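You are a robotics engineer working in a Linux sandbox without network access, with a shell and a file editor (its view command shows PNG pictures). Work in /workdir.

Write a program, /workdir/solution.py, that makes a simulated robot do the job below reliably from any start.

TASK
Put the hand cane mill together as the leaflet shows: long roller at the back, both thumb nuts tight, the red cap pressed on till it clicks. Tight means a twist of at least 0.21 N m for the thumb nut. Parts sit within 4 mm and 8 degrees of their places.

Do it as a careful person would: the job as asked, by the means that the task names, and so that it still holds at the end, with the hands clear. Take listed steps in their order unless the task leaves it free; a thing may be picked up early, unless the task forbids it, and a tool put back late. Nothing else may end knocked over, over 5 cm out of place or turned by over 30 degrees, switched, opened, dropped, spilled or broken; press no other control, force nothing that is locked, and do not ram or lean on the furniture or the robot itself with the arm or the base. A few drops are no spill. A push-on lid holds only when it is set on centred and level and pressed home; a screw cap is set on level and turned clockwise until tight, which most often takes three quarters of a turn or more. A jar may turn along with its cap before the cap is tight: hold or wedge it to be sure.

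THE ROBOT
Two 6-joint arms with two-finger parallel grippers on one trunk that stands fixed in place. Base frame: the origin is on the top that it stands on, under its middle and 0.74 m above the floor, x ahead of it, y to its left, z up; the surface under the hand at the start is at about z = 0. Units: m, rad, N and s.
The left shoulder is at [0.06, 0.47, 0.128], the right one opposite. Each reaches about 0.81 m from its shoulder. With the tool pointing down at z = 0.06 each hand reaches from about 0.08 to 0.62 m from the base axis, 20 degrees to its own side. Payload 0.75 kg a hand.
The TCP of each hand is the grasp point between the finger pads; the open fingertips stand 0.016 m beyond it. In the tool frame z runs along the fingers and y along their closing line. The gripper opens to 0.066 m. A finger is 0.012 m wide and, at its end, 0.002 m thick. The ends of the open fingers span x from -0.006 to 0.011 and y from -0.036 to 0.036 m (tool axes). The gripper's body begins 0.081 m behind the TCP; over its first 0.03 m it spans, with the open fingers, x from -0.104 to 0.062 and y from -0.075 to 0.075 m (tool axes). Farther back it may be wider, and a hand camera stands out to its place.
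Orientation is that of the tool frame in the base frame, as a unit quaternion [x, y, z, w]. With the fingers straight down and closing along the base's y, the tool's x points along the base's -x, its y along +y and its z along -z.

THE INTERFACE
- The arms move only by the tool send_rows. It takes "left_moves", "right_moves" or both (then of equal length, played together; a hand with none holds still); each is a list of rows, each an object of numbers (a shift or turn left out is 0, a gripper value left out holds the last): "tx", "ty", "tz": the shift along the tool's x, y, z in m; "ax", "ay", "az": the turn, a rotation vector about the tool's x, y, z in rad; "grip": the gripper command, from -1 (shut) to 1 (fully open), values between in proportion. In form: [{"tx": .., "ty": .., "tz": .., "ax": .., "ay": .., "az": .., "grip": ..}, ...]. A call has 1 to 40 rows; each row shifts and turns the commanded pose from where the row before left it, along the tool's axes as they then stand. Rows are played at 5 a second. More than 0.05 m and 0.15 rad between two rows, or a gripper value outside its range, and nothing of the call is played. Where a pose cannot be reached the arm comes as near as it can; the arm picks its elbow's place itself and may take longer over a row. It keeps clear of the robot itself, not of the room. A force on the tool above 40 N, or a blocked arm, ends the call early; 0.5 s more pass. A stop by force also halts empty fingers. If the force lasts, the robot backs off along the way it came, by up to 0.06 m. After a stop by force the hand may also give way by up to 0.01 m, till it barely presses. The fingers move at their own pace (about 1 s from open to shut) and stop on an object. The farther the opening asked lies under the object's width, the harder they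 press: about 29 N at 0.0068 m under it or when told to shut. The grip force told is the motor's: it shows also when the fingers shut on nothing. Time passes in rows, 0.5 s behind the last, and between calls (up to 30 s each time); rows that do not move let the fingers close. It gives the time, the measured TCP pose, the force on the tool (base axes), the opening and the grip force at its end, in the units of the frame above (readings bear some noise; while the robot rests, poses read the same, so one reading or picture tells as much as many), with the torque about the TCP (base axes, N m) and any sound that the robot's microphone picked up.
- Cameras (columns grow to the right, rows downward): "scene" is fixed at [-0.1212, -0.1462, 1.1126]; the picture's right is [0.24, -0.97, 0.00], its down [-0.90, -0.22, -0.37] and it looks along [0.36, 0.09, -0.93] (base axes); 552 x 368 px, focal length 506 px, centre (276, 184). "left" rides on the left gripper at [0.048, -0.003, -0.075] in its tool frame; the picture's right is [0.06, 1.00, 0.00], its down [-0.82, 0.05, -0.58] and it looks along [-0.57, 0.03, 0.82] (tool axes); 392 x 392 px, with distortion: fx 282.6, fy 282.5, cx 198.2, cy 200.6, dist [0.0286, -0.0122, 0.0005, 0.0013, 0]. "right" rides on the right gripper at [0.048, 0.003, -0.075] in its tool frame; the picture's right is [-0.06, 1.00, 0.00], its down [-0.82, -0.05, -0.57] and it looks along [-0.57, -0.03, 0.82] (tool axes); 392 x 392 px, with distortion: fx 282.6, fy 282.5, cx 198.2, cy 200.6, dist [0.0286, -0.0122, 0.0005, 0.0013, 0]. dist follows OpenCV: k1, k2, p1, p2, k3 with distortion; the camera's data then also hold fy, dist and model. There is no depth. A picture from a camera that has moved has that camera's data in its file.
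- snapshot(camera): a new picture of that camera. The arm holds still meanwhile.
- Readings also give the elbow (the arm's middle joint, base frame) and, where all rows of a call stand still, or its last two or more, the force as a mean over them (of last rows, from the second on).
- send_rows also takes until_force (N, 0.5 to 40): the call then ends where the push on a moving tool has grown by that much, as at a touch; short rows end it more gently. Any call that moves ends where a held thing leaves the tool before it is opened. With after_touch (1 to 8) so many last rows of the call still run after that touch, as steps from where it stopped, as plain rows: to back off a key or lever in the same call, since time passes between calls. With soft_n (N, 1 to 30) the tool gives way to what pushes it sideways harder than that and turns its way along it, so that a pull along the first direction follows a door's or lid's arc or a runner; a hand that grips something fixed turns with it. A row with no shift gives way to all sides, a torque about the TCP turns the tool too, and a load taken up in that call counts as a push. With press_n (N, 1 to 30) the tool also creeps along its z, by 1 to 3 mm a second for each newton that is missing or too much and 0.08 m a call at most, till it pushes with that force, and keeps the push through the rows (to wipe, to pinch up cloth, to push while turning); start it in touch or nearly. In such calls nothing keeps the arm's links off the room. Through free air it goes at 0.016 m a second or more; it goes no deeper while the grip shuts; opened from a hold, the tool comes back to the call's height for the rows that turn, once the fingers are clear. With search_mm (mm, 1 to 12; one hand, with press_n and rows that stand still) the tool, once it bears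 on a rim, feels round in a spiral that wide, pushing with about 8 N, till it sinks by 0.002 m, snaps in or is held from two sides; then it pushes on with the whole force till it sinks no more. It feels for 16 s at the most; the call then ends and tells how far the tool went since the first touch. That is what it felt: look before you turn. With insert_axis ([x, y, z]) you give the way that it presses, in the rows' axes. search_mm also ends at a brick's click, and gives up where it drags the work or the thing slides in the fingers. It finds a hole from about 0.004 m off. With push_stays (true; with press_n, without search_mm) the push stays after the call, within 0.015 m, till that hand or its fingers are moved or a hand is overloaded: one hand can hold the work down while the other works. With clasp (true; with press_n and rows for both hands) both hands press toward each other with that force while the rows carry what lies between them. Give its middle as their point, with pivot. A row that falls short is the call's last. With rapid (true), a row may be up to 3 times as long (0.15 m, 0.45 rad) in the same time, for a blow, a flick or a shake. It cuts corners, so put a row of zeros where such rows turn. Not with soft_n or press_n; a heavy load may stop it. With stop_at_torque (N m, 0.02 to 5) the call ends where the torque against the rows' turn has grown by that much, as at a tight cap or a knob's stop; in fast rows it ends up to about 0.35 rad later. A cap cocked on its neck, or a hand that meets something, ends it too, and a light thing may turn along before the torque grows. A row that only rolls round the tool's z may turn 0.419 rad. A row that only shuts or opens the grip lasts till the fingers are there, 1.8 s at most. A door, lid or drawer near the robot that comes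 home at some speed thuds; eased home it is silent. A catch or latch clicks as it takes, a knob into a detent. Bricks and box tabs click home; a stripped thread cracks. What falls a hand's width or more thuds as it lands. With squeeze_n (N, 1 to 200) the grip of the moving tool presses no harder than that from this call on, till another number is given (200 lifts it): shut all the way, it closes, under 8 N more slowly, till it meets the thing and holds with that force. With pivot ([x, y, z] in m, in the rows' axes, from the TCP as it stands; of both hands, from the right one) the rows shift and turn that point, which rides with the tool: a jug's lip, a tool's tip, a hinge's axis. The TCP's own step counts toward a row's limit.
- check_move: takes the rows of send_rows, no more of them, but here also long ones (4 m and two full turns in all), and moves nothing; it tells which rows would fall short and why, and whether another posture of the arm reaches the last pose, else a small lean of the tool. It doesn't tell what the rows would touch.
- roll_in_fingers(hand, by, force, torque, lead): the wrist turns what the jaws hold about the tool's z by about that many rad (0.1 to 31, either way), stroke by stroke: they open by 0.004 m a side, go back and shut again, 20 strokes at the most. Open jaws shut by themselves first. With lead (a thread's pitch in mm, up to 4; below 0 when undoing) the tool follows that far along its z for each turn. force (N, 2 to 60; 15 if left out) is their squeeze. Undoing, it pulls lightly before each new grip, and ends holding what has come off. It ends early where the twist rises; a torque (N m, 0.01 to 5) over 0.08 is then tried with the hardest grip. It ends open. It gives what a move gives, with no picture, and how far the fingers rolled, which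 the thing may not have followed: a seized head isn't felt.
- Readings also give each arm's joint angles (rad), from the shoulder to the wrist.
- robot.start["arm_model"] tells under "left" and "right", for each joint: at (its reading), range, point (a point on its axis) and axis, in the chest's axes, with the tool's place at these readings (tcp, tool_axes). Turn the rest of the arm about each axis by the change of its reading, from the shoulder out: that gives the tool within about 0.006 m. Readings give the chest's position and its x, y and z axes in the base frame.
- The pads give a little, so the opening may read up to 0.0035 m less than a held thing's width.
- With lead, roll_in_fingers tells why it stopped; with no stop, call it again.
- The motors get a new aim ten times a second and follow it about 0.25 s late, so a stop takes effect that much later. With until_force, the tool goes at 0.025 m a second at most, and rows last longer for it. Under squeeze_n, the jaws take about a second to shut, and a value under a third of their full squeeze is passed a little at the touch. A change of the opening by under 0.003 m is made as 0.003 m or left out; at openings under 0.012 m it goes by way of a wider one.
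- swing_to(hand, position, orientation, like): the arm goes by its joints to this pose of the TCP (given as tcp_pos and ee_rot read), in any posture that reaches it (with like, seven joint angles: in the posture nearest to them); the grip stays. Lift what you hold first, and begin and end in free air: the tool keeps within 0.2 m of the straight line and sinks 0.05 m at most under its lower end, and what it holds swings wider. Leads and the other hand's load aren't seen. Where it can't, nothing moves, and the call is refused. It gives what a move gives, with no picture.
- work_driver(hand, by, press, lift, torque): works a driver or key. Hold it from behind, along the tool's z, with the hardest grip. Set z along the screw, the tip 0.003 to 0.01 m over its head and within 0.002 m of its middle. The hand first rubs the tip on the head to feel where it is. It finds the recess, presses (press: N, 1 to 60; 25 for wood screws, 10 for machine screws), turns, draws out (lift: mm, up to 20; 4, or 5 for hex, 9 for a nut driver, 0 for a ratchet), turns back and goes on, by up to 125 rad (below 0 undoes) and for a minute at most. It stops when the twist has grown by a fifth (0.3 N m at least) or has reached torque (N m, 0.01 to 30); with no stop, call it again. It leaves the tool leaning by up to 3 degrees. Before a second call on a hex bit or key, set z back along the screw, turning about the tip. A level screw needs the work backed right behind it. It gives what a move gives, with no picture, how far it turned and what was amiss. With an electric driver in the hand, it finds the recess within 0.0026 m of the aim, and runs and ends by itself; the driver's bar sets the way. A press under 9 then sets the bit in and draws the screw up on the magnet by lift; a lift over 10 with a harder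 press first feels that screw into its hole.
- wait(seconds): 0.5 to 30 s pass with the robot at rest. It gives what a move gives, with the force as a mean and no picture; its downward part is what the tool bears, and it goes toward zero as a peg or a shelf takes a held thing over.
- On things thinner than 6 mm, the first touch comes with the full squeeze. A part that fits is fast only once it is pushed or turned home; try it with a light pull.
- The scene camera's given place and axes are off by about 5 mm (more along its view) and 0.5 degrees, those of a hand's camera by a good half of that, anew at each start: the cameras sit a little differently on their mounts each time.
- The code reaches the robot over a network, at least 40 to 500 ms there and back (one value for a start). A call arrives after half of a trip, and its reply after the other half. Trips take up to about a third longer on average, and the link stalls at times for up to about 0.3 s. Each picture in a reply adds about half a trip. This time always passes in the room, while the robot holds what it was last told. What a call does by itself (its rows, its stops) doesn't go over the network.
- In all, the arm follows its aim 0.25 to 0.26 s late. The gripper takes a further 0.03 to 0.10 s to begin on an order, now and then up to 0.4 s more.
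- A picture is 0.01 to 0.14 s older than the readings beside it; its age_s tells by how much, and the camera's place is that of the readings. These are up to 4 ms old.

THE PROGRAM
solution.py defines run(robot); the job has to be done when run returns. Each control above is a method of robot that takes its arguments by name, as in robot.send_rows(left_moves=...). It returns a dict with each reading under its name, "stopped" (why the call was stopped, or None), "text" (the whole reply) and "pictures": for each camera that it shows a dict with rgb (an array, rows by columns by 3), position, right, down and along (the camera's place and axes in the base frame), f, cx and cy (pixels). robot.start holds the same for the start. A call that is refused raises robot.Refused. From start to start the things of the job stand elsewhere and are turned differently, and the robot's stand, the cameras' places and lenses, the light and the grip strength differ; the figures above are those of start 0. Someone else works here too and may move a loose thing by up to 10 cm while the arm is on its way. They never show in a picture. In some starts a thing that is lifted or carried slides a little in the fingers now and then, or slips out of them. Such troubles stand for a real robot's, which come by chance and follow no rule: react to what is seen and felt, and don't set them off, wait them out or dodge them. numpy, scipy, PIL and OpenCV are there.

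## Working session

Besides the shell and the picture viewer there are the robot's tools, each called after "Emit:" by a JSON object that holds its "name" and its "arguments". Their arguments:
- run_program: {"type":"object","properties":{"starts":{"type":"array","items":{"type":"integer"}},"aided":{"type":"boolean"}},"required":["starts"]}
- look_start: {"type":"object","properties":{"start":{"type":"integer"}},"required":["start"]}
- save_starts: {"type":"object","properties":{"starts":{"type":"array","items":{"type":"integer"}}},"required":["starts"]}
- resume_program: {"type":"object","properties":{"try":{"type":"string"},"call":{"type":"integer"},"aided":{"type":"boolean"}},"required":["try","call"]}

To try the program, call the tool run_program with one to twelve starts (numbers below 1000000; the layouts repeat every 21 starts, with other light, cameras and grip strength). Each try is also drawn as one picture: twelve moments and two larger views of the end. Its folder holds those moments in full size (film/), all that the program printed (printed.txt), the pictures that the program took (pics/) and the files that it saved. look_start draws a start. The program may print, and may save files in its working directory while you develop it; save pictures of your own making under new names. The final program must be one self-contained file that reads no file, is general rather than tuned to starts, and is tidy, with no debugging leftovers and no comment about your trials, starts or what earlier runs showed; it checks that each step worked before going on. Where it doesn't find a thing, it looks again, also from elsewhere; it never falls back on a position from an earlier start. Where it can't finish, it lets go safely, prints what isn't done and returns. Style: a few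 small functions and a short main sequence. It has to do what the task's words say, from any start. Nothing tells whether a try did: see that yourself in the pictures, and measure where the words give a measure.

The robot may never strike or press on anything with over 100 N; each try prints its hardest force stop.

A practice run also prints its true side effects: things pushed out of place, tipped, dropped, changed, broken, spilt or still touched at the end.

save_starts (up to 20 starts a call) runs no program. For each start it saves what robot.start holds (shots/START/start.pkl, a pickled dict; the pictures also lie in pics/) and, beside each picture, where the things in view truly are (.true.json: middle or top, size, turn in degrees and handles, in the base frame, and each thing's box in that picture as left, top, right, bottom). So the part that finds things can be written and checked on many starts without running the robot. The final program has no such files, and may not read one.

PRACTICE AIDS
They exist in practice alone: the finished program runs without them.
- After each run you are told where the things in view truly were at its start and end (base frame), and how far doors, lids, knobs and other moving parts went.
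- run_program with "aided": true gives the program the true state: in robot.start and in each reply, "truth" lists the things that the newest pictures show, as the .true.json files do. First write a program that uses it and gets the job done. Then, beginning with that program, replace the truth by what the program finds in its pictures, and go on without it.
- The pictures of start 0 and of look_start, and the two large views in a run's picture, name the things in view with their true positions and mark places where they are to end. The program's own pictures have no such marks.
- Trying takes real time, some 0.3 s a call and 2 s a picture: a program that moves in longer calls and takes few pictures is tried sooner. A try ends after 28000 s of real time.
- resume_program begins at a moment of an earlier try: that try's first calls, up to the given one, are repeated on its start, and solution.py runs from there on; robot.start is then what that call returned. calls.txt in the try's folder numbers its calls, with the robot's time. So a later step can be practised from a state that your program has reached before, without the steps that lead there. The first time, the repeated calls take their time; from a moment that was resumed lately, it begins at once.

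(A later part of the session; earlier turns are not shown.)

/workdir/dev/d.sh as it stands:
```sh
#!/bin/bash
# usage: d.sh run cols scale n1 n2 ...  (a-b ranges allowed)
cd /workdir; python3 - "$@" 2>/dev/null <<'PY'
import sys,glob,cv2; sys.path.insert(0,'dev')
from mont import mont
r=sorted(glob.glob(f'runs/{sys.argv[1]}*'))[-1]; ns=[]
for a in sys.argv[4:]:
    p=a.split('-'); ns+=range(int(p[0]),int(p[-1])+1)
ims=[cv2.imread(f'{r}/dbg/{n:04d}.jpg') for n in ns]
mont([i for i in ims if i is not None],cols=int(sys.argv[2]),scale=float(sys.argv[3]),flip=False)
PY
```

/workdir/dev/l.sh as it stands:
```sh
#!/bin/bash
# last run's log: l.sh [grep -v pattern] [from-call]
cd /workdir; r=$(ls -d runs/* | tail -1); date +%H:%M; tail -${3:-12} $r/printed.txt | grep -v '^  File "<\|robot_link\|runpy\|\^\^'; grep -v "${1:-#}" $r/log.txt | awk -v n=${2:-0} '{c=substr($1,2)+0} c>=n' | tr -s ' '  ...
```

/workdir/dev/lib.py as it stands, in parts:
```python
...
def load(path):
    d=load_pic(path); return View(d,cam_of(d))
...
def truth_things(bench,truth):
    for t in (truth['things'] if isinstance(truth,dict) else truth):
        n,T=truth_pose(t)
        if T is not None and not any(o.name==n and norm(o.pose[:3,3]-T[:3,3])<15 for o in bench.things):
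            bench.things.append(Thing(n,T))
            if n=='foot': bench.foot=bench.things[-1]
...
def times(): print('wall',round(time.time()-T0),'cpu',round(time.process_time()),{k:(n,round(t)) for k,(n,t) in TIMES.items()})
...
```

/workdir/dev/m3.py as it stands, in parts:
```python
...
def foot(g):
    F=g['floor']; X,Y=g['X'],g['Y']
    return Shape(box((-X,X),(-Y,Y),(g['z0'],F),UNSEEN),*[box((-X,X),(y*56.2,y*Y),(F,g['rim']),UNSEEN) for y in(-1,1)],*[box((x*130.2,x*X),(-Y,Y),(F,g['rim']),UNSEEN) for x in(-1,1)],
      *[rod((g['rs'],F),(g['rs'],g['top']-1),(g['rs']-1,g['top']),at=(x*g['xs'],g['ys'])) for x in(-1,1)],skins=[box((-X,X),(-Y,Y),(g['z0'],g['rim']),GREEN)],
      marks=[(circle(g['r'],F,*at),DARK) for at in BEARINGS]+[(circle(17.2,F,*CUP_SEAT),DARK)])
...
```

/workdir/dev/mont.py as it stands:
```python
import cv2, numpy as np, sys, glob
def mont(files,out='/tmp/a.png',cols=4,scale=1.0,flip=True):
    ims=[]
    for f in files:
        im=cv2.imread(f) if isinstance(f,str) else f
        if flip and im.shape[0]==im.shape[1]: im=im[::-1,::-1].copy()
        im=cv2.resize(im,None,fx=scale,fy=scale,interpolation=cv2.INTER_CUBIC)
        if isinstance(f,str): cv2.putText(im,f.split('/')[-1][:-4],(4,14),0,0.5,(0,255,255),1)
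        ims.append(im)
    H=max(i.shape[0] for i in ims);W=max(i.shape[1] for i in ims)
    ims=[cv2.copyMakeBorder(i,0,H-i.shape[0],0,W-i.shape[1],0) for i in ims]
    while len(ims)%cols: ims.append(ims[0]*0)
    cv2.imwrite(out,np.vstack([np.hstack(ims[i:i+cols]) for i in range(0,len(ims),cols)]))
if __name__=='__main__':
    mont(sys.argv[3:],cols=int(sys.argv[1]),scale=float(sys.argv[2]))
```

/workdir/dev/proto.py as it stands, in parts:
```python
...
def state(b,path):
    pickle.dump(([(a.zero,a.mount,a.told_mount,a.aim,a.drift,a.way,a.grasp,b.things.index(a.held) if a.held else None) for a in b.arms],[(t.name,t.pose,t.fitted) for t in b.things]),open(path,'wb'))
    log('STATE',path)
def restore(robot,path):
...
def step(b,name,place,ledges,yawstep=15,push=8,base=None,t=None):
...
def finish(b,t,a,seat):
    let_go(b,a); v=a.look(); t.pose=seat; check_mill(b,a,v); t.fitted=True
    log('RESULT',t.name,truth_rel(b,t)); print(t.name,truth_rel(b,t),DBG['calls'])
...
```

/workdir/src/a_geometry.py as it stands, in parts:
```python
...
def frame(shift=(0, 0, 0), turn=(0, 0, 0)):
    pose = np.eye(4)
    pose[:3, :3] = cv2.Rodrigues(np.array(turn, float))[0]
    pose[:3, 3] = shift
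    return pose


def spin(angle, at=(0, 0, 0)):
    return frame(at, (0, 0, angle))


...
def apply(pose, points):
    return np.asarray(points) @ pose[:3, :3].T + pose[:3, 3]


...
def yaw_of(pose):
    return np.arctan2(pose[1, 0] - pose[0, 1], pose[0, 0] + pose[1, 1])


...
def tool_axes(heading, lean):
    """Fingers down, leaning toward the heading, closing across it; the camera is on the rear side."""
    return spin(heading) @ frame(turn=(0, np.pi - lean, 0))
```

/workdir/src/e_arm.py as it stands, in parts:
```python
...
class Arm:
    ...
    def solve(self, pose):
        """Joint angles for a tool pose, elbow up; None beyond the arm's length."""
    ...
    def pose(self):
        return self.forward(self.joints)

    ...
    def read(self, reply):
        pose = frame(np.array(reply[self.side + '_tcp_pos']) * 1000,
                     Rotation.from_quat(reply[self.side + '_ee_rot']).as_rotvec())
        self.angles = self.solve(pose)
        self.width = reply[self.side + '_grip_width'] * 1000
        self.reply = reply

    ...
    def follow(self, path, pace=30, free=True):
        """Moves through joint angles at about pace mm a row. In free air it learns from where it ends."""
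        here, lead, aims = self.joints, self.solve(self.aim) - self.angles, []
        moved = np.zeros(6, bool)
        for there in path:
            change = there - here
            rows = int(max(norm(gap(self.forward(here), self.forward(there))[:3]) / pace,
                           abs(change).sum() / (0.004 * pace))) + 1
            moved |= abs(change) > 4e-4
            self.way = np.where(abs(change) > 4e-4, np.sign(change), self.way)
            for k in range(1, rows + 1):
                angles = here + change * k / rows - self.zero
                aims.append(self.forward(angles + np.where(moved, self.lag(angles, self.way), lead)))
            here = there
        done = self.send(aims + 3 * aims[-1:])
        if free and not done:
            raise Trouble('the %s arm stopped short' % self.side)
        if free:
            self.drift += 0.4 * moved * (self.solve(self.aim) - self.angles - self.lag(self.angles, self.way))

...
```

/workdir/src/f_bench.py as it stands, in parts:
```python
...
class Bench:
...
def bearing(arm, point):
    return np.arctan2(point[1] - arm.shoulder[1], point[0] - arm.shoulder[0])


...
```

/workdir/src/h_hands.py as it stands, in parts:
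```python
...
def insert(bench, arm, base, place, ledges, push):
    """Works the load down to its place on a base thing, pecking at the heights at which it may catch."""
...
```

```bash
cd /workdir && python3 - <<'E'
import re
p='src/e_arm.py'; s=open(p).read()
s=s.replace("""            moved |= abs(change) > 4e-4
            self.way = np.where(abs(change) > 4e-4, np.sign(change), self.way)
""","""            turning = (change * self.way > 4e-4) | (abs(change) > 15e-4)
            moved |= turning
            self.way = np.where(turning, np.sign(change), self.way)
""")
s=s.replace("""                angles = here + change * k / rows - self.zero
""","""                angles = np.where(moved, here + change * k / rows - self.zero, self.angles)
""")
open(p,'w').write(s)
E
cat > solution.py <<'E'
import sys; sys.path.insert(0,'/workdir/dev')
from proto import *
def run(robot):
    b=restore(robot,'/workdir/dev/s2_bush.pkl')
    try:
        for p in BEARINGS[1:]: finish(b,*step(b,'short roller',spin(15*DEG,(*p,21)),[18,13],30,push=4))
        finish(b,*step(b,'long roller',frame((*BEARINGS[0],21)),[18,13],90,push=4))
        state(b,'/workdir/dev/s2_roll.pkl')
        for p in STUDS: finish(b,*step(b,'spacer',frame((*p,30)),[91],push=3))
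        state(b,'/workdir/dev/s2_spacer.pkl')
        finish(b,*step(b,'plate',frame((0,PLATE_Y,99)),[50.5,26,22,8.5],360,push=4))
        state(b,'/workdir/dev/s2_plate.pkl')
    finally: times()
E
cat runs/020_start2/solution.py
```

```text
import sys; sys.path.insert(0,'/workdir/dev')
from proto import *
def run(robot):
    b=setup(robot); extras2(b)
    finish(b,*step(b,'cup',frame((*CUP_SEAT,16)),[14]))
    for p in BEARINGS: finish(b,*step(b,'bush',frame((*p,16.5)),[13.5]))
    state(b,'/workdir/dev/s2_bush.pkl')
    for p in BEARINGS[1:]: finish(b,*step(b,'short roller',spin(15*DEG,(*p,23)),[16],30))
    finish(b,*step(b,'long roller',frame((*BEARINGS[0],23)),[16],30))
    state(b,'/workdir/dev/s2_roll.pkl')
```

Emit:
{"name": "resume_program", "arguments": {"try": "020_start2", "call": 154, "aided": true}}

```text
start 2: the program ran to its end; ended at 1074 s after 276 calls; force stops 1, the hardest at 40 N; side effects: none; picture: runs/022_start2/film.png
truly, at the start (base frame, m): mill foot middle [0.266, 0.056, 0.061], turned -94.0 degrees; bush middle [0.398, -0.049, 0.011], turned -22.0 degrees; long roller middle [0.47, 0.342, 0.07], turned 164.0 degrees; drive gear middle [0.277, -0.279, 0.012], turned 80.0 degrees; bush middle [0.287, 0.333, 0.011], turned -63.0 degrees; short roller middle [0.554, 0.37, 0.052], turned 95.0 degrees; gear middle [0.033, -0.114, 0.008], turned 13.0 degrees; bush middle [0.173, 0.396, 0.011], turned -124.0 degrees; short roller middle [0.219, 0.252, 0.052], turned -6.0 degrees; gear middle [0.257, -0.467, 0.008], turned -113.0 degrees; spacer middle [0.139, 0.164, 0.034], turned 12.0 degrees; spacer middle [0.236, 0.304, 0.034], turned 5.0 degrees; strainer cup middle [0.427, 0.075, 0.015], turned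 86.0 degrees; bearing plate middle [0.391, -0.329, 0.018], turned -94.0 degrees; crank middle [0.249, -0.343, 0.032], turned 176.0 degrees; thumb nut middle [0.349, -0.157, 0.008], turned -8.0 degrees
truly, at the end (base frame, m): mill foot middle [0.265, 0.056, 0.061], turned -94.0 degrees; long roller middle [0.295, 0.056, 0.091], turned 84.0 degrees; drive gear middle [0.277, -0.279, 0.012], turned 80.0 degrees; short roller middle [0.271, 0.016, 0.073], turned 12.0 degrees; gear middle [0.033, -0.114, 0.008], turned 13.0 degrees; short roller middle [0.274, 0.095, 0.073], turned 39.0 degrees; gear middle [0.257, -0.467, 0.008], turned -113.0 degrees; spacer middle [0.277, -0.05, 0.064], turned -6.0 degrees; strainer cup middle [0.241, 0.057, 0.031], turned 100.0 degrees; bearing plate middle [0.284, 0.056, 0.103], turned -93.0 degrees; crank middle [0.249, -0.343, 0.032], turned 176.0 degrees; thumb nut middle [0.349, -0.157, 0.008], turned -8.0 degrees; thumb nut middle [0.104, -0.29, 0.008], turned -84.0 degrees; crank cap middle [0.27, 0.499, 0.009], turned 142.0 degrees; roller block middle [0.4, 0.33, 0.013], turned -90.0 degrees; leaflet middle [0.633, 0.094, 0.133], turned -92.0 degrees
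short roller (array([-38.6 ,  -0.68,  21.  ]), 'yaw', 136.0, 'tilt', 0) 30
short roller (array([39.48,  0.78, 21.  ]), 'yaw', 106.0, 'tilt', 0) 63
long roller (array([-2.09, 21.93, 21.35]), 'yaw', 178.0, 'tilt', 0) 142
spacer (array([-104.56,   10.75,   29.5 ]), 'yaw', 137.0, 'tilt', 0) 179
spacer (array([104.9 ,  11.36,  29.5 ]), 'yaw', 88.0, 'tilt', 0) 231
plate (array([-1.33, 10.95, 99.  ]), 'yaw', 1.0, 'tilt', 0) 276
wall 1597 cpu 31 {'send_rows': (235, 1100), 'snapshot': (41, 28)}
```

```bash
cd /workdir && ls runs | tail -2 && sed -n '150,160p;425,432p' runs/022_start2/calls.txt | cut -c1-200; ls runs/022_start2/pics | wc -l; dev/l.sh '#\|ROBOT send_rows stops' 63 0 | head -150
```

```text
021_start2
022_start2
150 389.9 s send_rows
151 392.7 s send_rows
152 393.8 s send_rows
153 396.7 s send_rows
154 396.9 s snapshot
155 406.5 s send_rows
156 408.0 s send_rows
157 408.2 s snapshot
158 409.7 s send_rows
159 412.6 s send_rows
160 412.8 s snapshot
425 1064.4 s send_rows
426 1066.7 s send_rows
427 1069.1 s send_rows
428 1071.0 s send_rows
429 1073.9 s send_rows
430 1074.1 s snapshot
84
12:05
c63 RESULT short roller (array([39.48, 0.78, 21. ]), 'yaw', 106.0, 'tilt', 0)
c63 ===== long roller [470. 342. 0.]
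c63 PLAN long roller left 3.1 lean 0
c71 miss [ 0.66 -0.81 0.34 -0.05 0.19 0.64]
c75 LOAD long roller 0.55 [ 2.44 -0.01 0.8 -0.06 0.82 -0.16] 9.6
c77 LOAD long roller 0.43 [ 2.37 0.13 0.67 -0.24 1.37 0.4 ] 9.6
c77 SEEN [ 2.16 1.11 31.29 -0.01 -0.53 -0.61]
c78 over [0. 0.] [0. 0.] [-0.72 0.27 20.33 0.17 0.23 -0.14]
c79 down 15.3 [-1.15 -0.78 15.34 -0.24 0.11 -0.15] [-0.3, 0.0, -1.6]
c80 down 12.8 [-1.71 1.23 13.22 0.01 0.03 -0.06] [1.2, -1.2, -2.0]
c81 down 10.3 [-2.2 0.95 12.54 0.16 0.21 -0.06] [0.6, -0.9, 5.2]
c82 down 7.8 [-4.06 -1.25 12.45 -0.52 0.65 -0.16] [0.7, -3.5, 10.3]
c84 over [-0. 0.] [1. 0.46] [-0.5 -0.53 14.7 0.02 0.04 0.25]
c85 over [-0. 0.] [1. 0.46] [-0.31 -0.41 15. 0.02 0.04 0.25]
c86 over [-0. 0.] [1. 0.46] [-0.21 -0.3 15.2 0.02 0.04 0.25]
c87 down 10.2 [-1.17 -0.69 13.46 -0.09 0.29 -0.05] [3.3, -9.0, -2.1]
c88 down 7.7 [-2.67 -2.25 12.56 -0.43 0.59 -0.17] [0.6, -1.8, 9.3]
c90 over [ 0. -0.] [1.44 0.91] [ 0.08 0.15 14.67 -0.07 0.11 0.27]
c91 over [ 0. -0.] [1.44 0.91] [ 1.73 1.15 14.62 0.1 -0.04 0.26]
c92 down 9.6 [ 0.59 0.22 12.53 -0.17 0.35 0.32] [3.4, -8.1, -1.2]
c93 down 7.1 [-1.61 -1.15 12.56 -0.36 0.84 0.09] [2.2, -2.5, 9.9]
c95 LOAD long roller 0.4 [ 2.61 0.02 0.62 -0.36 1.6 -0.21] 9.6
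c95 SEEN [-0.22 -2.89 15.99 -0.63 -0.46 0.58]
c96 over [0.24 0.32] [1.5 1.32] [ 0.44 0.87 14.67 -0.06 0.35 0.12]
c97 over [0.24 0.32] [1.5 1.32] [ 2.22 0.35 18.13 -0.36 -0.15 -0.24]
c98 over [0.24 0.32] [1.5 1.32] [ 1.56 0.63 15.83 -0.21 0.17 0.2 ]
c99 down 10.8 [ 0.39 -0. 12.95 -0.13 0.26 0.22] [2.1, -2.8, 7.1]
c100 down 8.3 [-0.89 -0.78 12.69 -0.32 0.58 0.09] [0.7, -1.9, 9.0]
c102 over [-0.56 -0.1 ] [1.5 1.35] [ 3.64 2.26 15.08 0.22 -0.36 0. ]
c103 over [-0.56 -0.1 ] [1.5 1.35] [ 1.2 -0.11 17.55 -0.2 0.01 0.17]
c104 over [-0.56 -0.1 ] [1.5 1.35] [ 0.54 -0.26 15.41 -0.3 0.25 0.12]
c105 down 10.4 [ 0.06 -0.81 12.91 -0.3 0.25 0.15] [0.4, -1.2, 6.2]
c106 down 7.9 [-1.43 -1.52 12.88 -0.39 0.49 0.08] [0.4, -1.9, 8.5]
c108 over [ 0.58 -0.37] [1.5 1.32] [ 0.8 -0.16 15.14 -0.21 0.18 0.12]
c109 over [ 0.58 -0.37] [1.5 1.32] [ 2.28 1.05 15.46 -0.13 0.1 0.12]
c110 down 10.5 [ 1.24 0.48 12.82 -0.22 0.34 0.08] [-1.7, 2.5, 1.7]
c111 down 8.0 [ 0.55 -0.24 12.77 -0.39 0.49 0.1 ] [-1.0, -0.4, 7.5]
c113 LOAD long roller 0.43 [ 2.74 0.04 0.66 -0.64 1.2 -0.31] 9.6
c113 SEEN [-0.52 -1.9 15.89 -0.49 0.46 0.21]
c114 over [-0.21 0.77] [1.5 1.31] [ 1. 1.5 16.12 0.03 0.06 0.03]
c115 down 11.1 [-0.95 1.14 12.69 -0.06 0.3 -0.08] [1.9, -2.0, 4.7]
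c116 down 8.6 [-2.29 0.09 12.92 -0.32 0.53 -0.06] [2.2, -4.2, 9.4]
c118 over [-0.41 -0.79] [1.5 1.34] [-1.3 -0.13 14.87 -0.21 0.12 0.21]
c119 over [-0.41 -0.79] [1.5 1.34] [ 0.94 1.65 15.09 0.28 -0. 0.18]
c120 over [-0.41 -0.79] [1.5 1.34] [ 3.13 0.77 15.46 0.14 -0.33 0.18]
c121 down 10.5 [ 1.42 -0.69 12.81 -0.3 0.22 -0.06] [3.2, -8.4, -1.8]
c122 down 8.0 [-0.3 -1.08 12.84 -0.42 0.95 -0.02] [1.8, -5.1, -3.1]
c124 over [0.92 0.34] [1.5 1.49] [ 0.45 1.2 14.37 -0.14 0.21 0.07]
c125 over [0.92 0.34] [1.5 1.49] [ 1.25 1.82 14.62 0.03 0.06 0.06]
c126 over [0.92 0.34] [1.5 1.49] [ 2.02 2.01 14.3 -0.04 -0.03 0.07]
c127 down 9.3 [-0.14 1.25 12.66 -0.15 0.37 0.1 ] [3.7, -7.4, -3.0]
c128 down 6.8 [-0.65 0.43 12.63 -0.57 0.75 0.15] [2.1, -3.4, -3.1]
c130 LOAD long roller 0.53 [ 5.86 -0.22 6.75 -1.16 -4.71 -0.85] 9.6
c130 SEEN [-9.74 -1.42 10.01 -0.84 5.94 0.75]
c132 over [-0.98 0.4 ] [1.5 1.5] [-2.75 0.03 15.6 -0. 0.4 0.34]
c133 over [-0.98 0.4 ] [1.5 1.5] [-1.44 0.78 17.46 0.1 0.17 0.07]
c134 over [-0.98 0.4 ] [1.5 1.5] [-2.95 -0.87 17.92 -0.24 0.48 0.07]
c135 down 12.9 [-7.19 -4.17 14.04 -0.32 0.39 0.06] [-4.2, 6.4, -4.4]
c136 down 10.4 [-6.54 -3.54 11.26 -0.22 0.33 -0.23] [5.8, -10.6, -0.8]
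c137 down 7.9 [-6.81 -3.74 11.03 -0.31 0.41 -0.22] [4.0, -8.4, -2.2]
c138 down 2 [-7.56 -3.97 8.38 -0.66 0.87 -0.15] [4.7, -8.0, 1.2]
c139 push [-11.1 -4.52 8.87 0.02 0.25 -0.11] [-1.1, 2.5, 1.8] pecks 10
c142 RESULT long roller (array([-2.09, 21.93, 21.35]), 'yaw', 178.0, 'tilt', 0)
c142 STATE /workdir/dev/s2_roll.pkl
c142 ===== spacer [139. 164. 0.]
c142 PLAN spacer left 4.4 lean 0
c150 miss [ 1.49 -2.57 0.82 0.67 0.02 0.07]
c151 miss [ 1.04 0.72 0.77 -0.14 0.18 -0.36]
c152 miss [ 0.61 -0.57 1. 0.2 0.19 0.05]
c157 LOAD spacer 0.62 [-0.28 -0. 0.03 -0.26 -0.47 0.31] 20.9
c159 LOAD spacer 0.65 [-0.43 0.04 -0.85 -0.27 0.63 0.25] 20.9
c159 SEEN [ 0.25 -2. 102.39 1.47 0.08 -0.11]
c160 over [0. 0.] [0. 0.] [-1.01 0.02 94.37 0.11 -0.19 0.08]
c161 over [0. 0.] [0. 0.] [-1.78 -0.71 93.65 -0.25 0.03 0.1 ]
c162 over [0. 0.] [0. 0.] [-1.63 0.44 94.61 -0.05 0.13 0.08]
c163 down 89.6 [ 0.56 -0.6 88.88 -0.08 0.14 -0.22] [0.3, -1.0, 1.8]
c164 down 87.1 [-0.96 -0.53 86.79 -0.06 0.13 -0.2 ] [0.3, 0.3, 0.8]
c165 down 84.6 [-0.9 -0.47 85.19 -0.07 0.13 -0.33] [0.9, -0.1, 1.6]
c166 down 72.6 [-0.81 -0.92 72.57 -0.07 0.1 -0.19] [0.4, 0.4, 3.1]
c167 down 60.6 [-0.62 -0.33 60.07 0.03 0.11 -0.05] [1.3, -1.4, 1.9]
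c168 down 48.6 [-0.97 -0.89 48.92 -0.07 0.03 -0.13] [0.6, -1.0, 2.0]
c169 down 36.6 [-0.75 -1.06 36.9 -0.13 0.1 -0.25] [0.9, 0.3, 2.0]
c170 down 24.6 [-0.66 -1.15 25.26 -0.13 0.05 -0.13] [0.5, -0.2, 1.5]
c171 down 12.6 [-1.05 -1.04 13.23 -0.13 -0.01 -0. ] [0.2, -1.2, 2.5]
c172 down 2 [-0.86 -1.33 3.19 -0.13 -0.06 0.1 ] [2.1, -0.4, 1.5]
c173 down -0.5 [-0.99 -0.91 0.21 -0.04 -0.01 -0.13] [1.5, -0.6, 1.3]
c174 down -3.0 [-0.97 -0.79 -2.2 -0.04 -0.03 -0.1 ] [1.0, -0.7, 7.4]
c175 down -5.5 [-0.87 -1.04 -2.23 -0.14 -0.08 -0.25] [-0.1, 0.6, 10.9]
c176 push [-1.07 -1.21 -2.28 -0.13 0.18 0.15] [-0.4, 2.4, 8.0] pecks 1
c179 RESULT spacer (array([-104.56, 10.75, 29.5 ]), 'yaw', 137.0, 'tilt', 0)
c179 ===== spacer [236. 304. 0.]
c179 PLAN spacer left 8.3 lean 24
c187 miss [ 0.68 0.76 -0.86 -0.1 -0.37 -0.74]
c188 miss [-0.08 1.25 -0.35 -0.06 0.18 -0.02]
c189 miss [ 0.28 1.91 0.43 -0.35 -0.09 0. ]
c194 LOAD spacer 0.64 [ 0.52 -0.13 -0.4 0.17 0.29 -0.9 ] 20.9
c197 LOAD spacer 0.76 [ 0.61 -0.09 -0.36 0.07 0.17 -0.44] 20.3
c197 SEEN [ -3.01 1.31 113.41 -0.3 -0.5 -0.85]
c198 over [0. 0.] [0. 0.] [-0.48 -0.25 98.6 0.19 -0.17 -0.41]
c199 down 93 [-2.59 -1.56 95.24 0.17 0.43 -0.44] [0.1, -0.7, 1.4]
c200 down 90.5 [ 1.24 2.38 95.06 0.1 -0.25 -0. ] [4.0, -9.3, 1.8]
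c202 over [-0. 0.] [-0.52 -0.79] [ 0.8 0.79 97.12 -0.11 -0.1 -0.09]
c203 over [-0. 0.] [-0.52 -0.79] [-1. -0.32 93.85 0.07 0.1 -0.17]
c204 down 88.9 [-0.59 -0.12 92.37 0.29 -0.18 -0.22] [2.8, -9.3, 1.9]
c205 down 86.4 [-0.75 -0.93 90.4 -0.23 -0.16 0.16] [3.0, -7.9, 2.4]
c207 over [ 0. -0.] [-0.44 -0.37] [ 0.44 0.45 92.88 0.26 -0.01 0.06]
c208 over [ 0. -0.] [-0.44 -0.37] [-0.53 0.33 93.05 0.18 0.22 -0.01]
c209 down 88.0 [-0.32 0.03 91.71 -0.11 -0.07 0.14] [2.8, -9.7, 1.6]
c210 down 85.5 [-0.64 -0.32 89.78 -0.25 -0.29 0.13] [2.0, -9.2, 1.4]
c212 LOAD spacer 0.74 [ 0.61 -0.16 -0.35 0.04 0.3 -0.28] 20.3
c212 SEEN [-0.21 -0.43 94.81 0. 0.15 0.06]
c213 over [0.24 0.32] [-0.27 -0.06] [-0.19 -0.61 96.75 -0.26 -0.04 -0.01]
c214 over [0.24 0.32] [-0.27 -0.06] [ 0.82 1.04 91.32 0.44 -0.26 0. ]
c215 over [0.24 0.32] [-0.27 -0.06] [-1.26 -1.27 92.18 -0.22 0.07 -0.07]
c216 down 87.2 [-0.68 -1.36 87.61 -0.13 -0.17 0.05] [0.8, -1.4, 3.2]
c217 down 84.7 [-0.37 -1.2 85.88 -0.16 -0.27 0.19] [0.1, -1.4, 2.3]
c218 down 72.7 [-0.68 -1.1 70.93 -0.32 -0.17 0.06] [2.2, -3.4, 2.8]
c219 down 60.7 [-0.61 -1.3 61.92 -0.15 -0.26 -0.23] [0.8, -1.6, 2.0]
c220 down 48.7 [-0.89 -0.93 49.68 0.12 -0.19 -0.08] [0.2, 0.8, 2.3]
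c221 down 36.7 [-1.5 -0.82 39.02 0.04 0.07 0.13] [0.5, 1.1, 3.5]
c222 down 24.7 [-1.57 -0.97 26.32 -0.16 0.08 0.23] [-0.6, 2.9, 4.3]
c223 down 12.7 [-1.6 -0.95 14.52 -0.24 0.05 0.17] [0.8, 2.2, 3.7]
c224 down 2 [-0.99 -1.09 2.97 -0.21 -0.11 0.15] [0.5, 0.0, 2.6]
c225 down -0.5 [-1.32 -1.39 0.98 -0.31 -0.1 0.15] [-0.4, 3.1, 7.4]
c226 down -3.0 [-1.36 -1.3 0.98 -0.31 -0.1 0.15] [-4.0, 12.4, 8.3]
c227 down -5.5 [-1.03 -1.27 0.94 -0.32 -0.35 0.04] [-2.2, 7.6, 10.0]
c228 push [-1.32 -0.99 1.06 -0.05 -0.17 -0.06] [-3.6, 9.3, 1.0] pecks 4
c231 RESULT spacer (array([104.9 , 11.36, 29.5 ]), 'yaw', 88.0, 'tilt', 0)
c231 STATE /workdir/dev/s2_spacer.pkl
c231 ===== plate [ 391. -329. 14.]
c231 PLAN plate right 12.8 lean 24
c240 miss [ 4.4 -2.45 -0.44 -0.06 -0.08 0.67]
c241 miss [ 2.68 -0.63 0.19 -0.05 0.24 0.59]
c242 miss [ 0.46 -0.32 0.09 0.21 0.22 0.2 ]
c246 LOAD plate 0.8 [ 0.04 -0.05 -0.05 0.21 -0.29 0.01] 53.6
c249 LOAD plate 0.75 [ 0.06 -0.03 -0.11 0.3 -0.36 -0.02] 53.6
c249 SEEN [-0.61 0.39 65.57 1.1 -0. -0.39]
c250 over [0. 0.] [0. 0.] [ 0.99 1.29 52.47 0.55 0.12 -0.19]
c251 over [0. 0.] [0. 0.] [ 1.11 1.02 55.27 0.49 0.03 -0.1 ]
c252 over [0. 0.] [0. 0.] [ 0.9 1.11 55.37 0.49 0.03 -0.1 ]
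c253 down 50.4 [ 0.97 0.79 50.33 0.01 0.01 0.01] [1.2, 0.8, -0.5]
c254 down 47.9 [ 0.66 1.24 48.43 -0.02 0.01 -0.15] [0.8, -0.3, -0.3]
c255 down 45.4 [ 0.69 1.31 45.93 0.01 0.01 0.02] [0.1, 1.6, -0.3]
c256 down 33.4 [ 0.12 1.82 32.24 0.04 -0.09 -0.19] [-1.5, 0.0, -0.5]
c257 down 28 [ 0.22 1.74 27.75 -0.04 0.09 -0.57] [5.0, 9.0, -1.8]
c258 down 25.5 [ 0.39 1.85 26.86 0.02 0.18 -0.67] [4.8, 9.4, -1.5]
c259 down 23.0 [ 0.19 1.45 24.16 -0.15 0.34 -0.63] [-3.6, -5.8, -0.1]
c260 down 20.5 [-0.92 1.66 23.36 -0.17 0.67 -0.7 ] [-1.0, -2.0, 2.6]
c261 down 18.0 [-0.04 1.45 22.45 -0.33 0.51 -0.67] [1.3, 2.4, 5.1]
```

```bash
cd /workdir && awk '{c=substr($1,2)+0} c>=63 && c<=142' runs/022_start2/log.txt | grep '#' | tr -s ' ' | cut -c1-120; for r in runs/006* runs/007* runs/013*; do echo $r $(stat -c '%w | %y' $r/printed.txt | cut -c12-19,49-58) $(ls -t $r/pics | tail -1 | xargs -I{} stat -c %y $r/pics/{} | cut -c12-19) $(ls -t $r/pics | head -1 | xargs -I{} stat -c %y $r/pics/{} | cut -c12-19); done; dev/l.sh '#\|ROBOT send_rows stops' 261 0
```

```text
c63 #25 fit ? q0.72 n343 d [ 0.1 0.06 -0.03] [0.15 0.12 0.11]
c66 #26 fit long roller q0.59 n220 d [-2.84 2.62 0.56] [-0.35 0.2 0.37]
c66 #27 fit long roller q0.36 n219 d [-0.41 1.63 -0.44] [ 0.21 0.17 -2.31]
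c66 #28 fit long roller q0.36 n217 d [-0.32 1.84 -0.73] [0.02 0.51 1.11]
c66 #29 fit long roller q0.36 n215 d [-0.41 1.85 -0.57] [-0.1 0.3 -1.16]
c66 #30 fit long roller q0.41 n219 d [-1.74 1.39 -0.62] [0.12 0.35 0.95]
c66 #31 fit long roller q0.39 n218 d [-0.47 1.83 -0.26] [-0.06 0.22 4.04]
c69 #32 fit long roller q0.57 n232 d [-0.03 -0.09 0.36] [ 0.05 -0.04 0.37]
c71 #33 fit long roller q0.66 n291 d [ 0.15 -0.08 0.37] [-0.05 -0.07 -0.56]
c75 #34 fit long roller q0.33 n275 d [ 0.51 0.11 -0.32] [-0.15 0.49 0.29]
c75 #35 fit long roller q0.55 n289 d [-2.87 0.89 -0.43] [-0.06 -0.63 0.16]
c75 #36 fit long roller q0.43 n274 d [-9.69 2.87 -5.06] [-0.01 -2.57 1.33]
c75 #37 fit long roller q0.33 n248 d [ 9.58 -1.35 1.77] [-0.66 1.91 -0.31]
c75 #38 fit long roller q0.34 n198 d [-7.82 1.42 -3.25] [ 0.34 -2.93 0.18]
c75 #39 fit long roller q0.22 n267 d [ 0.98 -0.67 1.84] [ 0.18 -0.74 0.29]
c75 #40 fit long roller q0.24 n94 d [ 1.66 0.9 -1.13] [-0.78 -0.48 0.86]
c75 #41 fit long roller q0.24 n241 d [0.75 0.07 1.54] [-0.12 -0.93 0.3 ]
c77 #42 fit ? q0.65 n377 d [-0.08 -0.99 -0.5 ] [-0.07 0.14 -0.18]
c77 #43 fit long roller q0.43 n273 d [0.56 0.95 0.14] [-0.18 -0.54 -0.56]
c77 #44 fit long roller q0.43 n277 d [ 1.68 -0.74 -0.45] [-0.77 0.01 -0.98]
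c77 #45 fit long roller q0.48 n278 d [ 1.67 7.11 -3.33] [-0.37 -0.7 -1.86]
c77 #46 fit long roller q0.44 n244 d [ 1.12 -10.24 0.36] [-0.65 2.55 -2.17]
c77 #47 fit long roller q0.37 n194 d [-1.13 5.7 -0.49] [ 0.81 -2.12 -0.57]
c77 #48 fit long roller q0.25 n257 d [ 0.31 -1.81 2.08] [-0.18 -0.53 -0.14]
c77 #49 fit long roller q0.28 n109 d [-1.3 -0.25 -0.34] [ 0.75 -1.37 -0.91]
c77 #50 fit long roller q0.27 n244 d [-0.18 -8.17 1.84] [-0.11 1.6 0.02]
c95 #51 fit ? q0.65 n373 d [-0.35 -0.28 -0.24] [-0.17 0.09 -0.14]
c95 #52 fit long roller q0.40 n283 d [0.7 1.65 0.2 ] [-0.3 -0.78 0.05]
c95 #53 fit long roller q0.43 n282 d [0.19 0.61 0.22] [-0.16 -0.17 0.33]
c95 #54 fit long roller q0.48 n278 d [ 1.24 8.01 -3.38] [-0.74 -1.79 1.98]
c95 #55 fit long roller q0.35 n243 d [ -0.75 -10.01 -0.45] [0.05 1.99 0.38]
c95 #56 fit long roller q0.30 n193 d [ 0.25 3.97 -1.66] [-0.04 -1.73 0.37]
c95 #57 fit long roller q0.26 n238 d [-0.56 -4.33 0.82] [0.11 1.16 1.16]
c95 #58 fit long roller q0.30 n99 d [-0.52 1.99 -2.21] [ 0.42 -1.16 -0.34]
c95 #59 fit long roller q0.31 n240 d [-0.78 -5.68 1.84] [0.15 1.04 0.27]
c113 #60 fit ? q0.70 n379 d [0.04 0. 0.06] [0.01 0.1 0.04]
c113 #61 fit long roller q0.43 n277 d [1.25 0.96 0.14] [-0.59 -0.38 0.15]
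c113 #62 fit long roller q0.44 n284 d [ 0.61 -0.7 -0.06] [-0.36 0.41 0.5 ]
c113 #63 fit long roller q0.50 n278 d [ 1.25 7.01 -3.24] [-0.68 -1.45 0.84]
c113 #64 fit long roller q0.35 n242 d [ -0.22 -11.18 1.9 ] [-0.33 2.21 -0.42]
c113 #65 fit long roller q0.34 n196 d [-1.04 4.82 -0.5 ] [ 0.64 -1.73 -0.67]
c113 #66 fit long roller q0.31 n246 d [ 0.73 -5.39 0.61] [-0.61 1.81 0.26]
c113 #67 fit long roller q0.26 n101 d [-0.6 1. -1.9] [ 0.49 -0.68 -0.55]
c113 #68 fit long roller q0.29 n232 d [ 0.44 -1.66 1.25] [-0.35 -0.56 -0.62]
c130 #69 fit ? q0.66 n393 d [ 0.06 -0.04 -0.09] [-0.04 -0.08 -0.08]
c130 #70 fit long roller q0.40 n283 d [ 1.68 0.34 -0.31] [-0.78 -0.15 -0.21]
c130 #71 fit long roller q0.47 n274 d [ 0.59 -0.21 -2.31] [-0.36 -0.29 1.02]
c130 #72 fit long roller q0.53 n272 d [ 1.27 7.15 -6.18] [-0.58 -2.09 0.46]
c130 #73 fit long roller q0.37 n241 d [-0.31 -9.6 -0.39] [-0.17 0.8 0.01]
c130 #74 fit long roller q0.36 n196 d [-1.13 4.76 -3.07] [ 0.67 -2.34 -0.61]
c130 #75 fit long roller q0.29 n249 d [0.45 2.76 2.15] [-0.11 -1.69 -0.33]
c130 #76 fit long roller q0.23 n100 d [ 0.58 1.16 -2.28] [-0.28 -0.84 0.47]
c130 #77 fit long roller q0.32 n230 d [0.68 0.3 1.98] [-0.37 -1.7 -0.36]
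c142 #78 fit ? q0.77 n438 d [ 0.23 0.79 -0.5 ] [-0.08 -0.27 -0.11]
runs/006_start10 08:08:59 08:10:54. 00:00:00 00:00:00
runs/006_start12 08:08:58 08:10:48. 00:00:00 00:00:00
runs/006_start2 08:08:58 08:11:06. 00:00:00 00:00:00
runs/006_start4 08:08:58 08:10:46. 00:00:00 00:00:00
runs/007_start0 08:16:56 08:16:56. 00:00:00 00:00:00
runs/007_start13 08:16:56 08:16:56. 00:00:00 00:00:00
runs/007_start8 08:16:56 08:16:56. 00:00:00 00:00:00
runs/013_start2 09:00:30 09:04:52. 00:00:00 00:00:00
runs/013_start4 09:00:31 09:04:59. 00:00:00 00:00:00
12:06
c261 down 18.0 [-0.04 1.45 22.45 -0.33 0.51 -0.67] [1.3, 2.4, 5.1]
c263 over [-0. 0.] [ 0.28 -0.1 ] [-0.23 -0.33 23.44 -0.29 -0.24 -0.19]
c264 down 18.4 [-0.56 -0.02 21.56 -0.08 0.18 -0.31] [3.6, 7.2, -0.8]
c265 down 15.9 [-0.51 -0.28 15.58 -0. 0.27 -0.3 ] [-0.8, 0.7, 0.3]
c266 down 10.5 [-0.45 -0.35 10.39 -0. 0.27 -0.29] [0.5, 0.2, 1.1]
c267 down 8.0 [ 0.6 -0.75 5.78 -0.02 -0.31 -0.02] [-1.7, -3.9, -2.4]
c268 down 5.5 [ 0.31 -0.82 5.37 -0.16 -0.33 0.09] [-0.7, -1.3, 1.1]
c269 down 3.0 [-0.14 -0.53 4.97 -0.1 -0.23 -0.01] [-0.3, -2.9, 0.3]
c270 down 0.5 [-0.31 -0.58 0.28 -0.01 -0.16 0.07] [1.5, 1.0, 1.4]
c271 down -2.0 [-0.19 -0.4 -0.52 -0.07 -0.23 0.16] [-0.6, -1.7, 0.9]
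c272 down -4.5 [-0.38 -0.43 -1.42 -0.07 -0.23 0.17] [-0.2, -1.5, 1.6]
c273 push [-0.53 -0.45 -1.42 -0.1 -0.07 0.01] [-1.3, -3.1, 6.1] pecks 2
c276 RESULT plate (array([-1.33, 10.95, 99. ]), 'yaw', 1.0, 'tilt', 0)
c276 STATE /workdir/dev/s2_plate.pkl
```

```bash
cd /workdir && dev/d.sh 022 3 0.62 33 35 42 43 60 72
```

```text
(no output)
```

View /tmp/a.png

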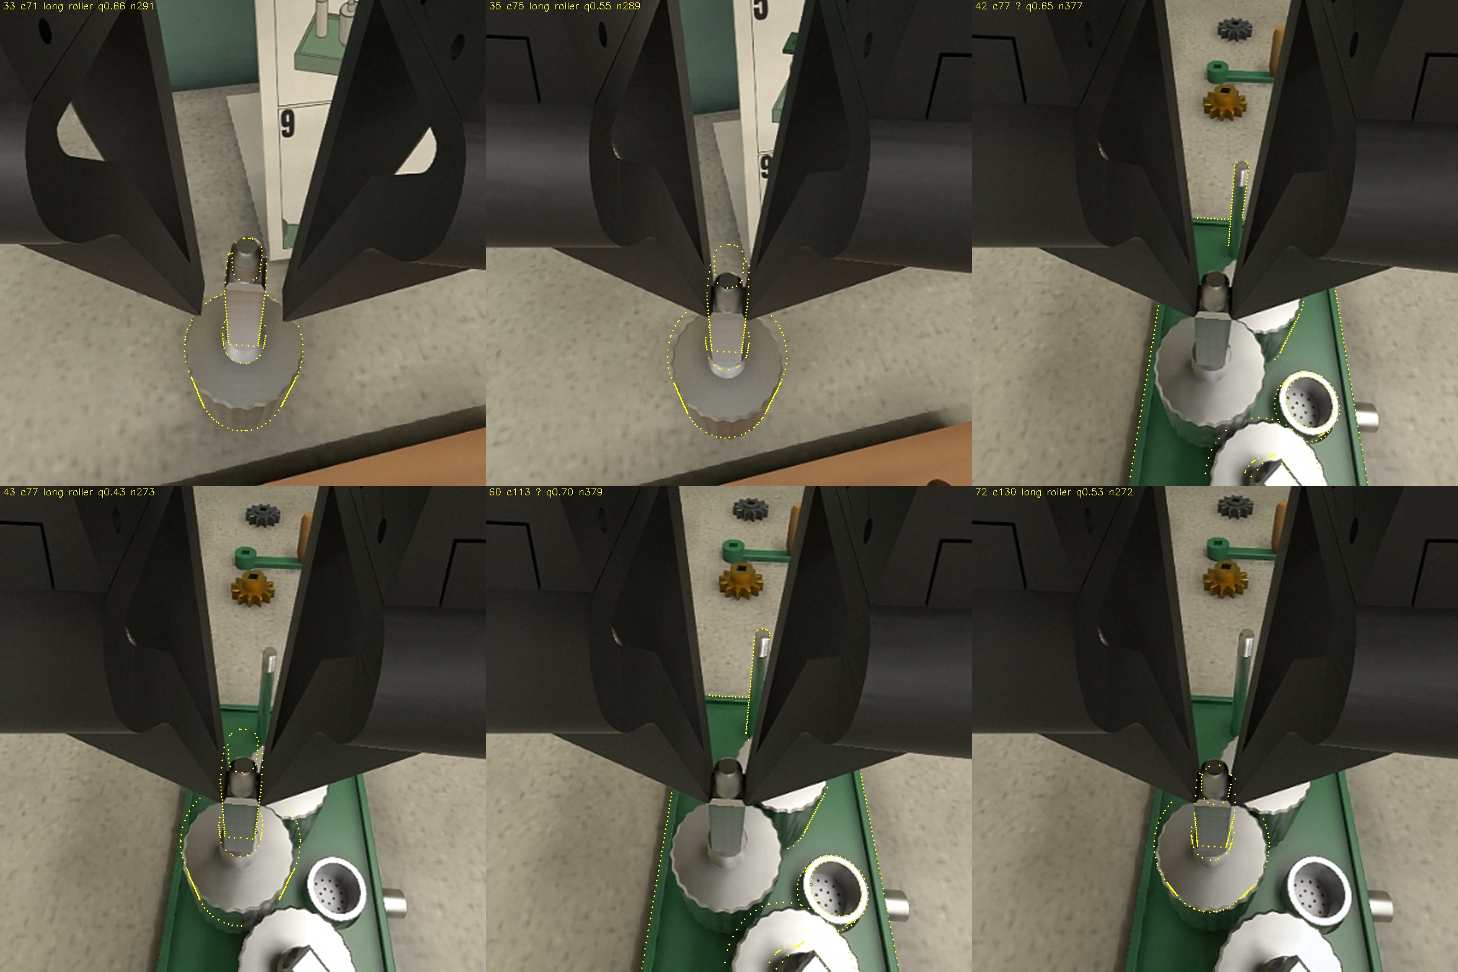

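```bash
cd /workdir && cat dev/lay.py | head -30; ls shots; cat > dev/studs.py <<'E'
from lib import *
class R: pass
for s in sorted(map(int,os.listdir('/workdir/shots'))):
    st=pickle.load(open(f'/workdir/shots/{s}/start.pkl','rb')); r=R(); r.start=st; b=Bench(r)
    T=[t for f in glob.glob(f'/workdir/shots/{s}/pics/*scene*.true.json')+glob.glob(f'/workdir/shots/{s}/*scene*.true.json') for t in (lambda j:j['things'] if isinstance(j,dict) else j)(json.load(open(f)))]
    truth_things(b,T)
    if not b.foot: print(s,'no foot'); continue
    out=[]
    for p in STUDS+[BEARINGS[0]]:
        P=apply(b.foot.pose,(*p,150)); a=min(b.arms,key=lambda a:norm(P[:2]-a.shoulder[:2]))
        g=frame(P)@tool_axes(bearing(a,P),0); q=a.solve(g)
        out.append((a.side[0],int(norm(P[:2]-a.shoulder[:2])),None if q is None else round(q[2],2)))
    print(s,b.foot.pose[:2,3].round(),round(yaw_of(b.foot.pose)/DEG),out)
E
cd dev && python3 studs.py
```

```text
import json,glob,pickle,numpy as np
SH={'L':np.array([0.06,0.47]),'R':np.array([0.06,-0.47])}
def things(s):
    out=[]
    fs=sorted(glob.glob(f'/workdir/shots/{s}/pics/*.true.json'),key=lambda f:'scene' not in f)
    for f in fs:
        for t in json.load(open(f))['things']:
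            if not any(t['name']==o['name'] and np.linalg.norm(np.subtract(t['centre'],o['centre']))<0.005 for o in out): out.append(t)
    return out
if __name__=='__main__':
  for s in range(20):
    T=things(s); f=[t for t in T if t['name']=='mill foot'][0]; c=np.array(f['centre'][:2])
    d={h:np.linalg.norm(c-SH[h]) for h in SH}
    st=pickle.load(open(f'shots/{s}/start.pkl','rb'))
    o=f"{s:2d} foot {c} {f['yaw']:.0f} L{d['L']:.2f} R{d['R']:.2f} |"
    for t in sorted(T,key=lambda t:t['name']):
        if t is f: continue
        p=np.array(t['centre'][:2]); e={h:np.linalg.norm(p-SH[h]) for h in SH}
        h=min(SH,key=lambda h:max(e[h],d[h])); m=max(e[h],d[h])
        o+=f" {t['name'].replace('short ','s').replace('long ','l').replace('strainer ','').replace('bearing ','').replace('thumb ','').replace('drive ','d')[:3]}{'*' if t['tilt']>20 else ''}{h}{e[h]*100:.0f}"
    print(o)
0
1
10
11
12
13
14
15
16
17
18
19
2
3
4
5
6
7
8
9
0 [ 219. -145.] -79 [('r', 455, np.float64(1.36)), ('r', 293, np.float64(2.03)), ('r', 375, np.float64(1.73))]
1 [ 220. -111.] -84 [('r', 491, np.float64(1.14)), ('r', 313, np.float64(1.97)), ('r', 404, np.float64(1.61))]
2 [274.  55.] -94 [('l', 387, np.float64(1.68)), ('r', 472, np.float64(1.26)), ('l', 478, np.float64(1.23))]
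3 [144. -50.] -91 [('l', 426, np.float64(1.51)), ('r', 327, np.float64(1.91)), ('r', 432, np.float64(1.48))]
4 [278. -35.] -96 [('l', 467, np.float64(1.29)), ('r', 394, np.float64(1.65)), ('r', 495, np.float64(1.12))]
5 [203.  -5.] -109 [('l', 422, np.float64(1.52)), ('r', 381, np.float64(1.71)), ('r', 486, np.float64(1.18))]
6 [210. -29.] -57 [('l', 416, np.float64(1.55)), ('r', 419, np.float64(1.54)), ('r', 484, np.float64(1.19))]
7 [203. 153.] -77 [('l', 248, np.float64(2.17)), ('l', 453, np.float64(1.37)), ('l', 352, np.float64(1.82))]
8 [ 231. -116.] -83 [('r', 490, np.float64(1.15)), ('r', 317, np.float64(1.95)), ('r', 405, np.float64(1.6))]
9 [236. -54.] -66 [('l', 446, np.float64(1.4)), ('r', 397, np.float64(1.64)), ('r', 468, np.float64(1.28))]
10 [217.  60.] -87 [('l', 344, np.float64(1.85)), ('r', 459, np.float64(1.33)), ('l', 446, np.float64(1.41))]
11 [ 265. -112.] -90 [('r', 511, np.float64(1.0)), ('r', 332, np.float64(1.9)), ('r', 424, np.float64(1.52))]
12 [216.  30.] -86 [('l', 370, np.float64(1.75)), ('r', 432, np.float64(1.48)), ('l', 473, np.float64(1.25))]
13 [ 133. -174.] 9 [('r', 292, np.float64(2.04)), ('r', 367, np.float64(1.76)), ('r', 325, np.float64(1.92))]
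14 [ 238. -123.] 90 [('r', 293, np.float64(2.03)), ('r', 482, np.float64(1.2)), ('r', 380, np.float64(1.71))]
15 [242.  75.] -105 [('l', 368, np.float64(1.76)), ('r', 470, np.float64(1.28)), ('l', 449, np.float64(1.39))]
16 [ 176. -124.] -89 [('r', 468, np.float64(1.28)), ('r', 273, np.float64(2.1)), ('r', 373, np.float64(1.74))]
17 [373.  26.] 78 [('r', 484, np.float64(1.19)), ('l', 468, np.float64(1.28)), ('l', 527, np.float64(0.87))]
18 [214.  55.] 126 [('r', 480, np.float64(1.22)), ('l', 346, np.float64(1.85)), ('l', 448, np.float64(1.39))]
19 [226. 117.] 99 [('l', 489, np.float64(1.15)), ('l', 286, np.float64(2.06)), ('l', 384, np.float64(1.69))]
```

```bash
cd /workdir && ls runs/022_start2/pics | head -8; ls runs/020_start2/pics | wc -l; python3 - <<'E'
import pickle
f=open('runs/022_start2/calls.pkl','rb'); C=[]
try:
    while 1: C.append(pickle.load(f))
except EOFError: pass
print(len(C)); 
for i in range(70,78): print(i+1,C[i][0],{k:(len(v) if isinstance(v,list) else v) for k,v in C[i][1].items()},{k:v for k,v in C[i][2].items() if k in('time_s','left_grip_width','left_grip_force','left_contact_force','stopped','left_tcp_pos')})
print(C[72][2]['text']); print(C[72][2].keys()); print(C[74][2].keys())
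E
cat runs/022_start2/pics/$(ls runs/022_start2/pics | grep json | sed -n 3p)
```

```text
188_left.json
188_left.png
191_left.json
191_left.png
194_left.json
194_left.png
197_left.json
197_left.png
118
276
71 snapshot {'camera': 'left'} {'stopped': None}
72 send_rows {'left_moves': 1} {'stopped': None, 'time_s': 564.1, 'left_tcp_pos': [0.4763, 0.3391, 0.1242], 'left_contact_force': [0.6, -0.5, 6.7], 'left_grip_width': 0.0096, 'left_grip_force': 23.6}
73 send_rows {'left_moves': 8} {'stopped': None, 'time_s': 566.5, 'left_tcp_pos': [0.4749, 0.3389, 0.1279], 'left_contact_force': [1.5, -0.7, -8.6], 'left_grip_width': 0.0096, 'left_grip_force': 24.3}
74 send_rows {'left_moves': 12} {'stopped': None, 'time_s': 569.8, 'left_tcp_pos': [0.4748, 0.3392, 0.1602], 'left_contact_force': [1.4, -0.6, -7.4], 'left_grip_width': 0.0096, 'left_grip_force': 23.8}
75 snapshot {'camera': 'left'} {'stopped': None}
76 send_rows {'left_moves': 24} {'stopped': None, 'time_s': 576.3, 'left_tcp_pos': [0.2938, 0.04, 0.1758], 'left_contact_force': [-3.2, 6.8, -7.5], 'left_grip_width': 0.0096, 'left_grip_force': 23.6}
77 snapshot {'camera': 'left'} {'stopped': None}
78 send_rows {'left_moves': 13} {'stopped': None, 'time_s': 580.2, 'left_tcp_pos': [0.2958, 0.0386, 0.165], 'left_contact_force': [0.5, -2.4, -1.9], 'left_grip_width': 0.0096, 'left_grip_force': 23.9}
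time_s: 566.5
left_tcp_pos: [0.4749, 0.3389, 0.1279]
left_ee_rot: [0.151, 0.988, 0.031, 0.025]
left_contact_force: [1.5, -0.7, -8.6]
left_mean force: [0.93, -0.09, -7.67]
left_torque: [-0.01, -0.18, -0.03]
left_grip_width: 0.0096
left_grip_force: 24.3
left_joint angles: [0.339, 0.269, 0.0, 1.553, -0.073, 1.285, 0.052]
left_elbow: [0.1891, 0.4248, 0.4009]
right_tcp_pos: [0.2672, -0.5397, 0.3117]
right_ee_rot: [0.154, 0.988, 0.017, 0.004]
right_contact_force: [-0.2, -0.2, -0.2]
right_mean force: [0.36, -0.19, -0.08]
right_torque: [0.01, -0.01, -0.01]
right_grip_width: 0.0397
right_grip_force: 0.0
right_joint angles: [-0.356, -0.424, 0.0, 1.707, 0.037, 1.859, -0.037]
right_elbow: [-0.0049, -0.446, 0.4261]
left joints allow a turn about the tool's z of: [2.967, -2.967]
chest position: [0.0001, -0.0002, 0.128]
chest axes: [[1.0, 0.0, -0.0001], [0.0, 1.0, 0.0], [0.0001, 0.0, 1.0]]
stops so far: 1, the hardest at 40 N
dict_keys(['stopped', 'text', 'time_s', 'left_tcp_pos', 'left_ee_rot', 'left_contact_force', 'left_mean force', 'left_torque', 'left_grip_width', 'left_grip_force', 'left_joint angles', 'left_elbow', 'right_tcp_pos', 'right_ee_rot', 'right_contact_force', 'right_mean force', 'right_torque', 'right_grip_width', 'right_grip_force', 'right_joint angles', 'right_elbow', "left joints allow a turn about the tool's z of", 'chest position', 'chest axes', 'stops so far', 'truth'])
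dict_keys(['stopped', 'text', 'taken', 'truth'])
{"position": [0.2215, 0.2894, 0.2], "right": [0.9926, -0.0971, 0.0718], "down": [-0.1208, -0.8145, 0.5675], "along": [0.0034, -0.572, -0.8202], "f": 282.6, "cx": 198.2, "cy": 200.6, "fy": 282.5, "dist": [0.0286, -0.0122, 0.0005, 0.0013, 0], "model": "radial", "age_s": 0.092}
```

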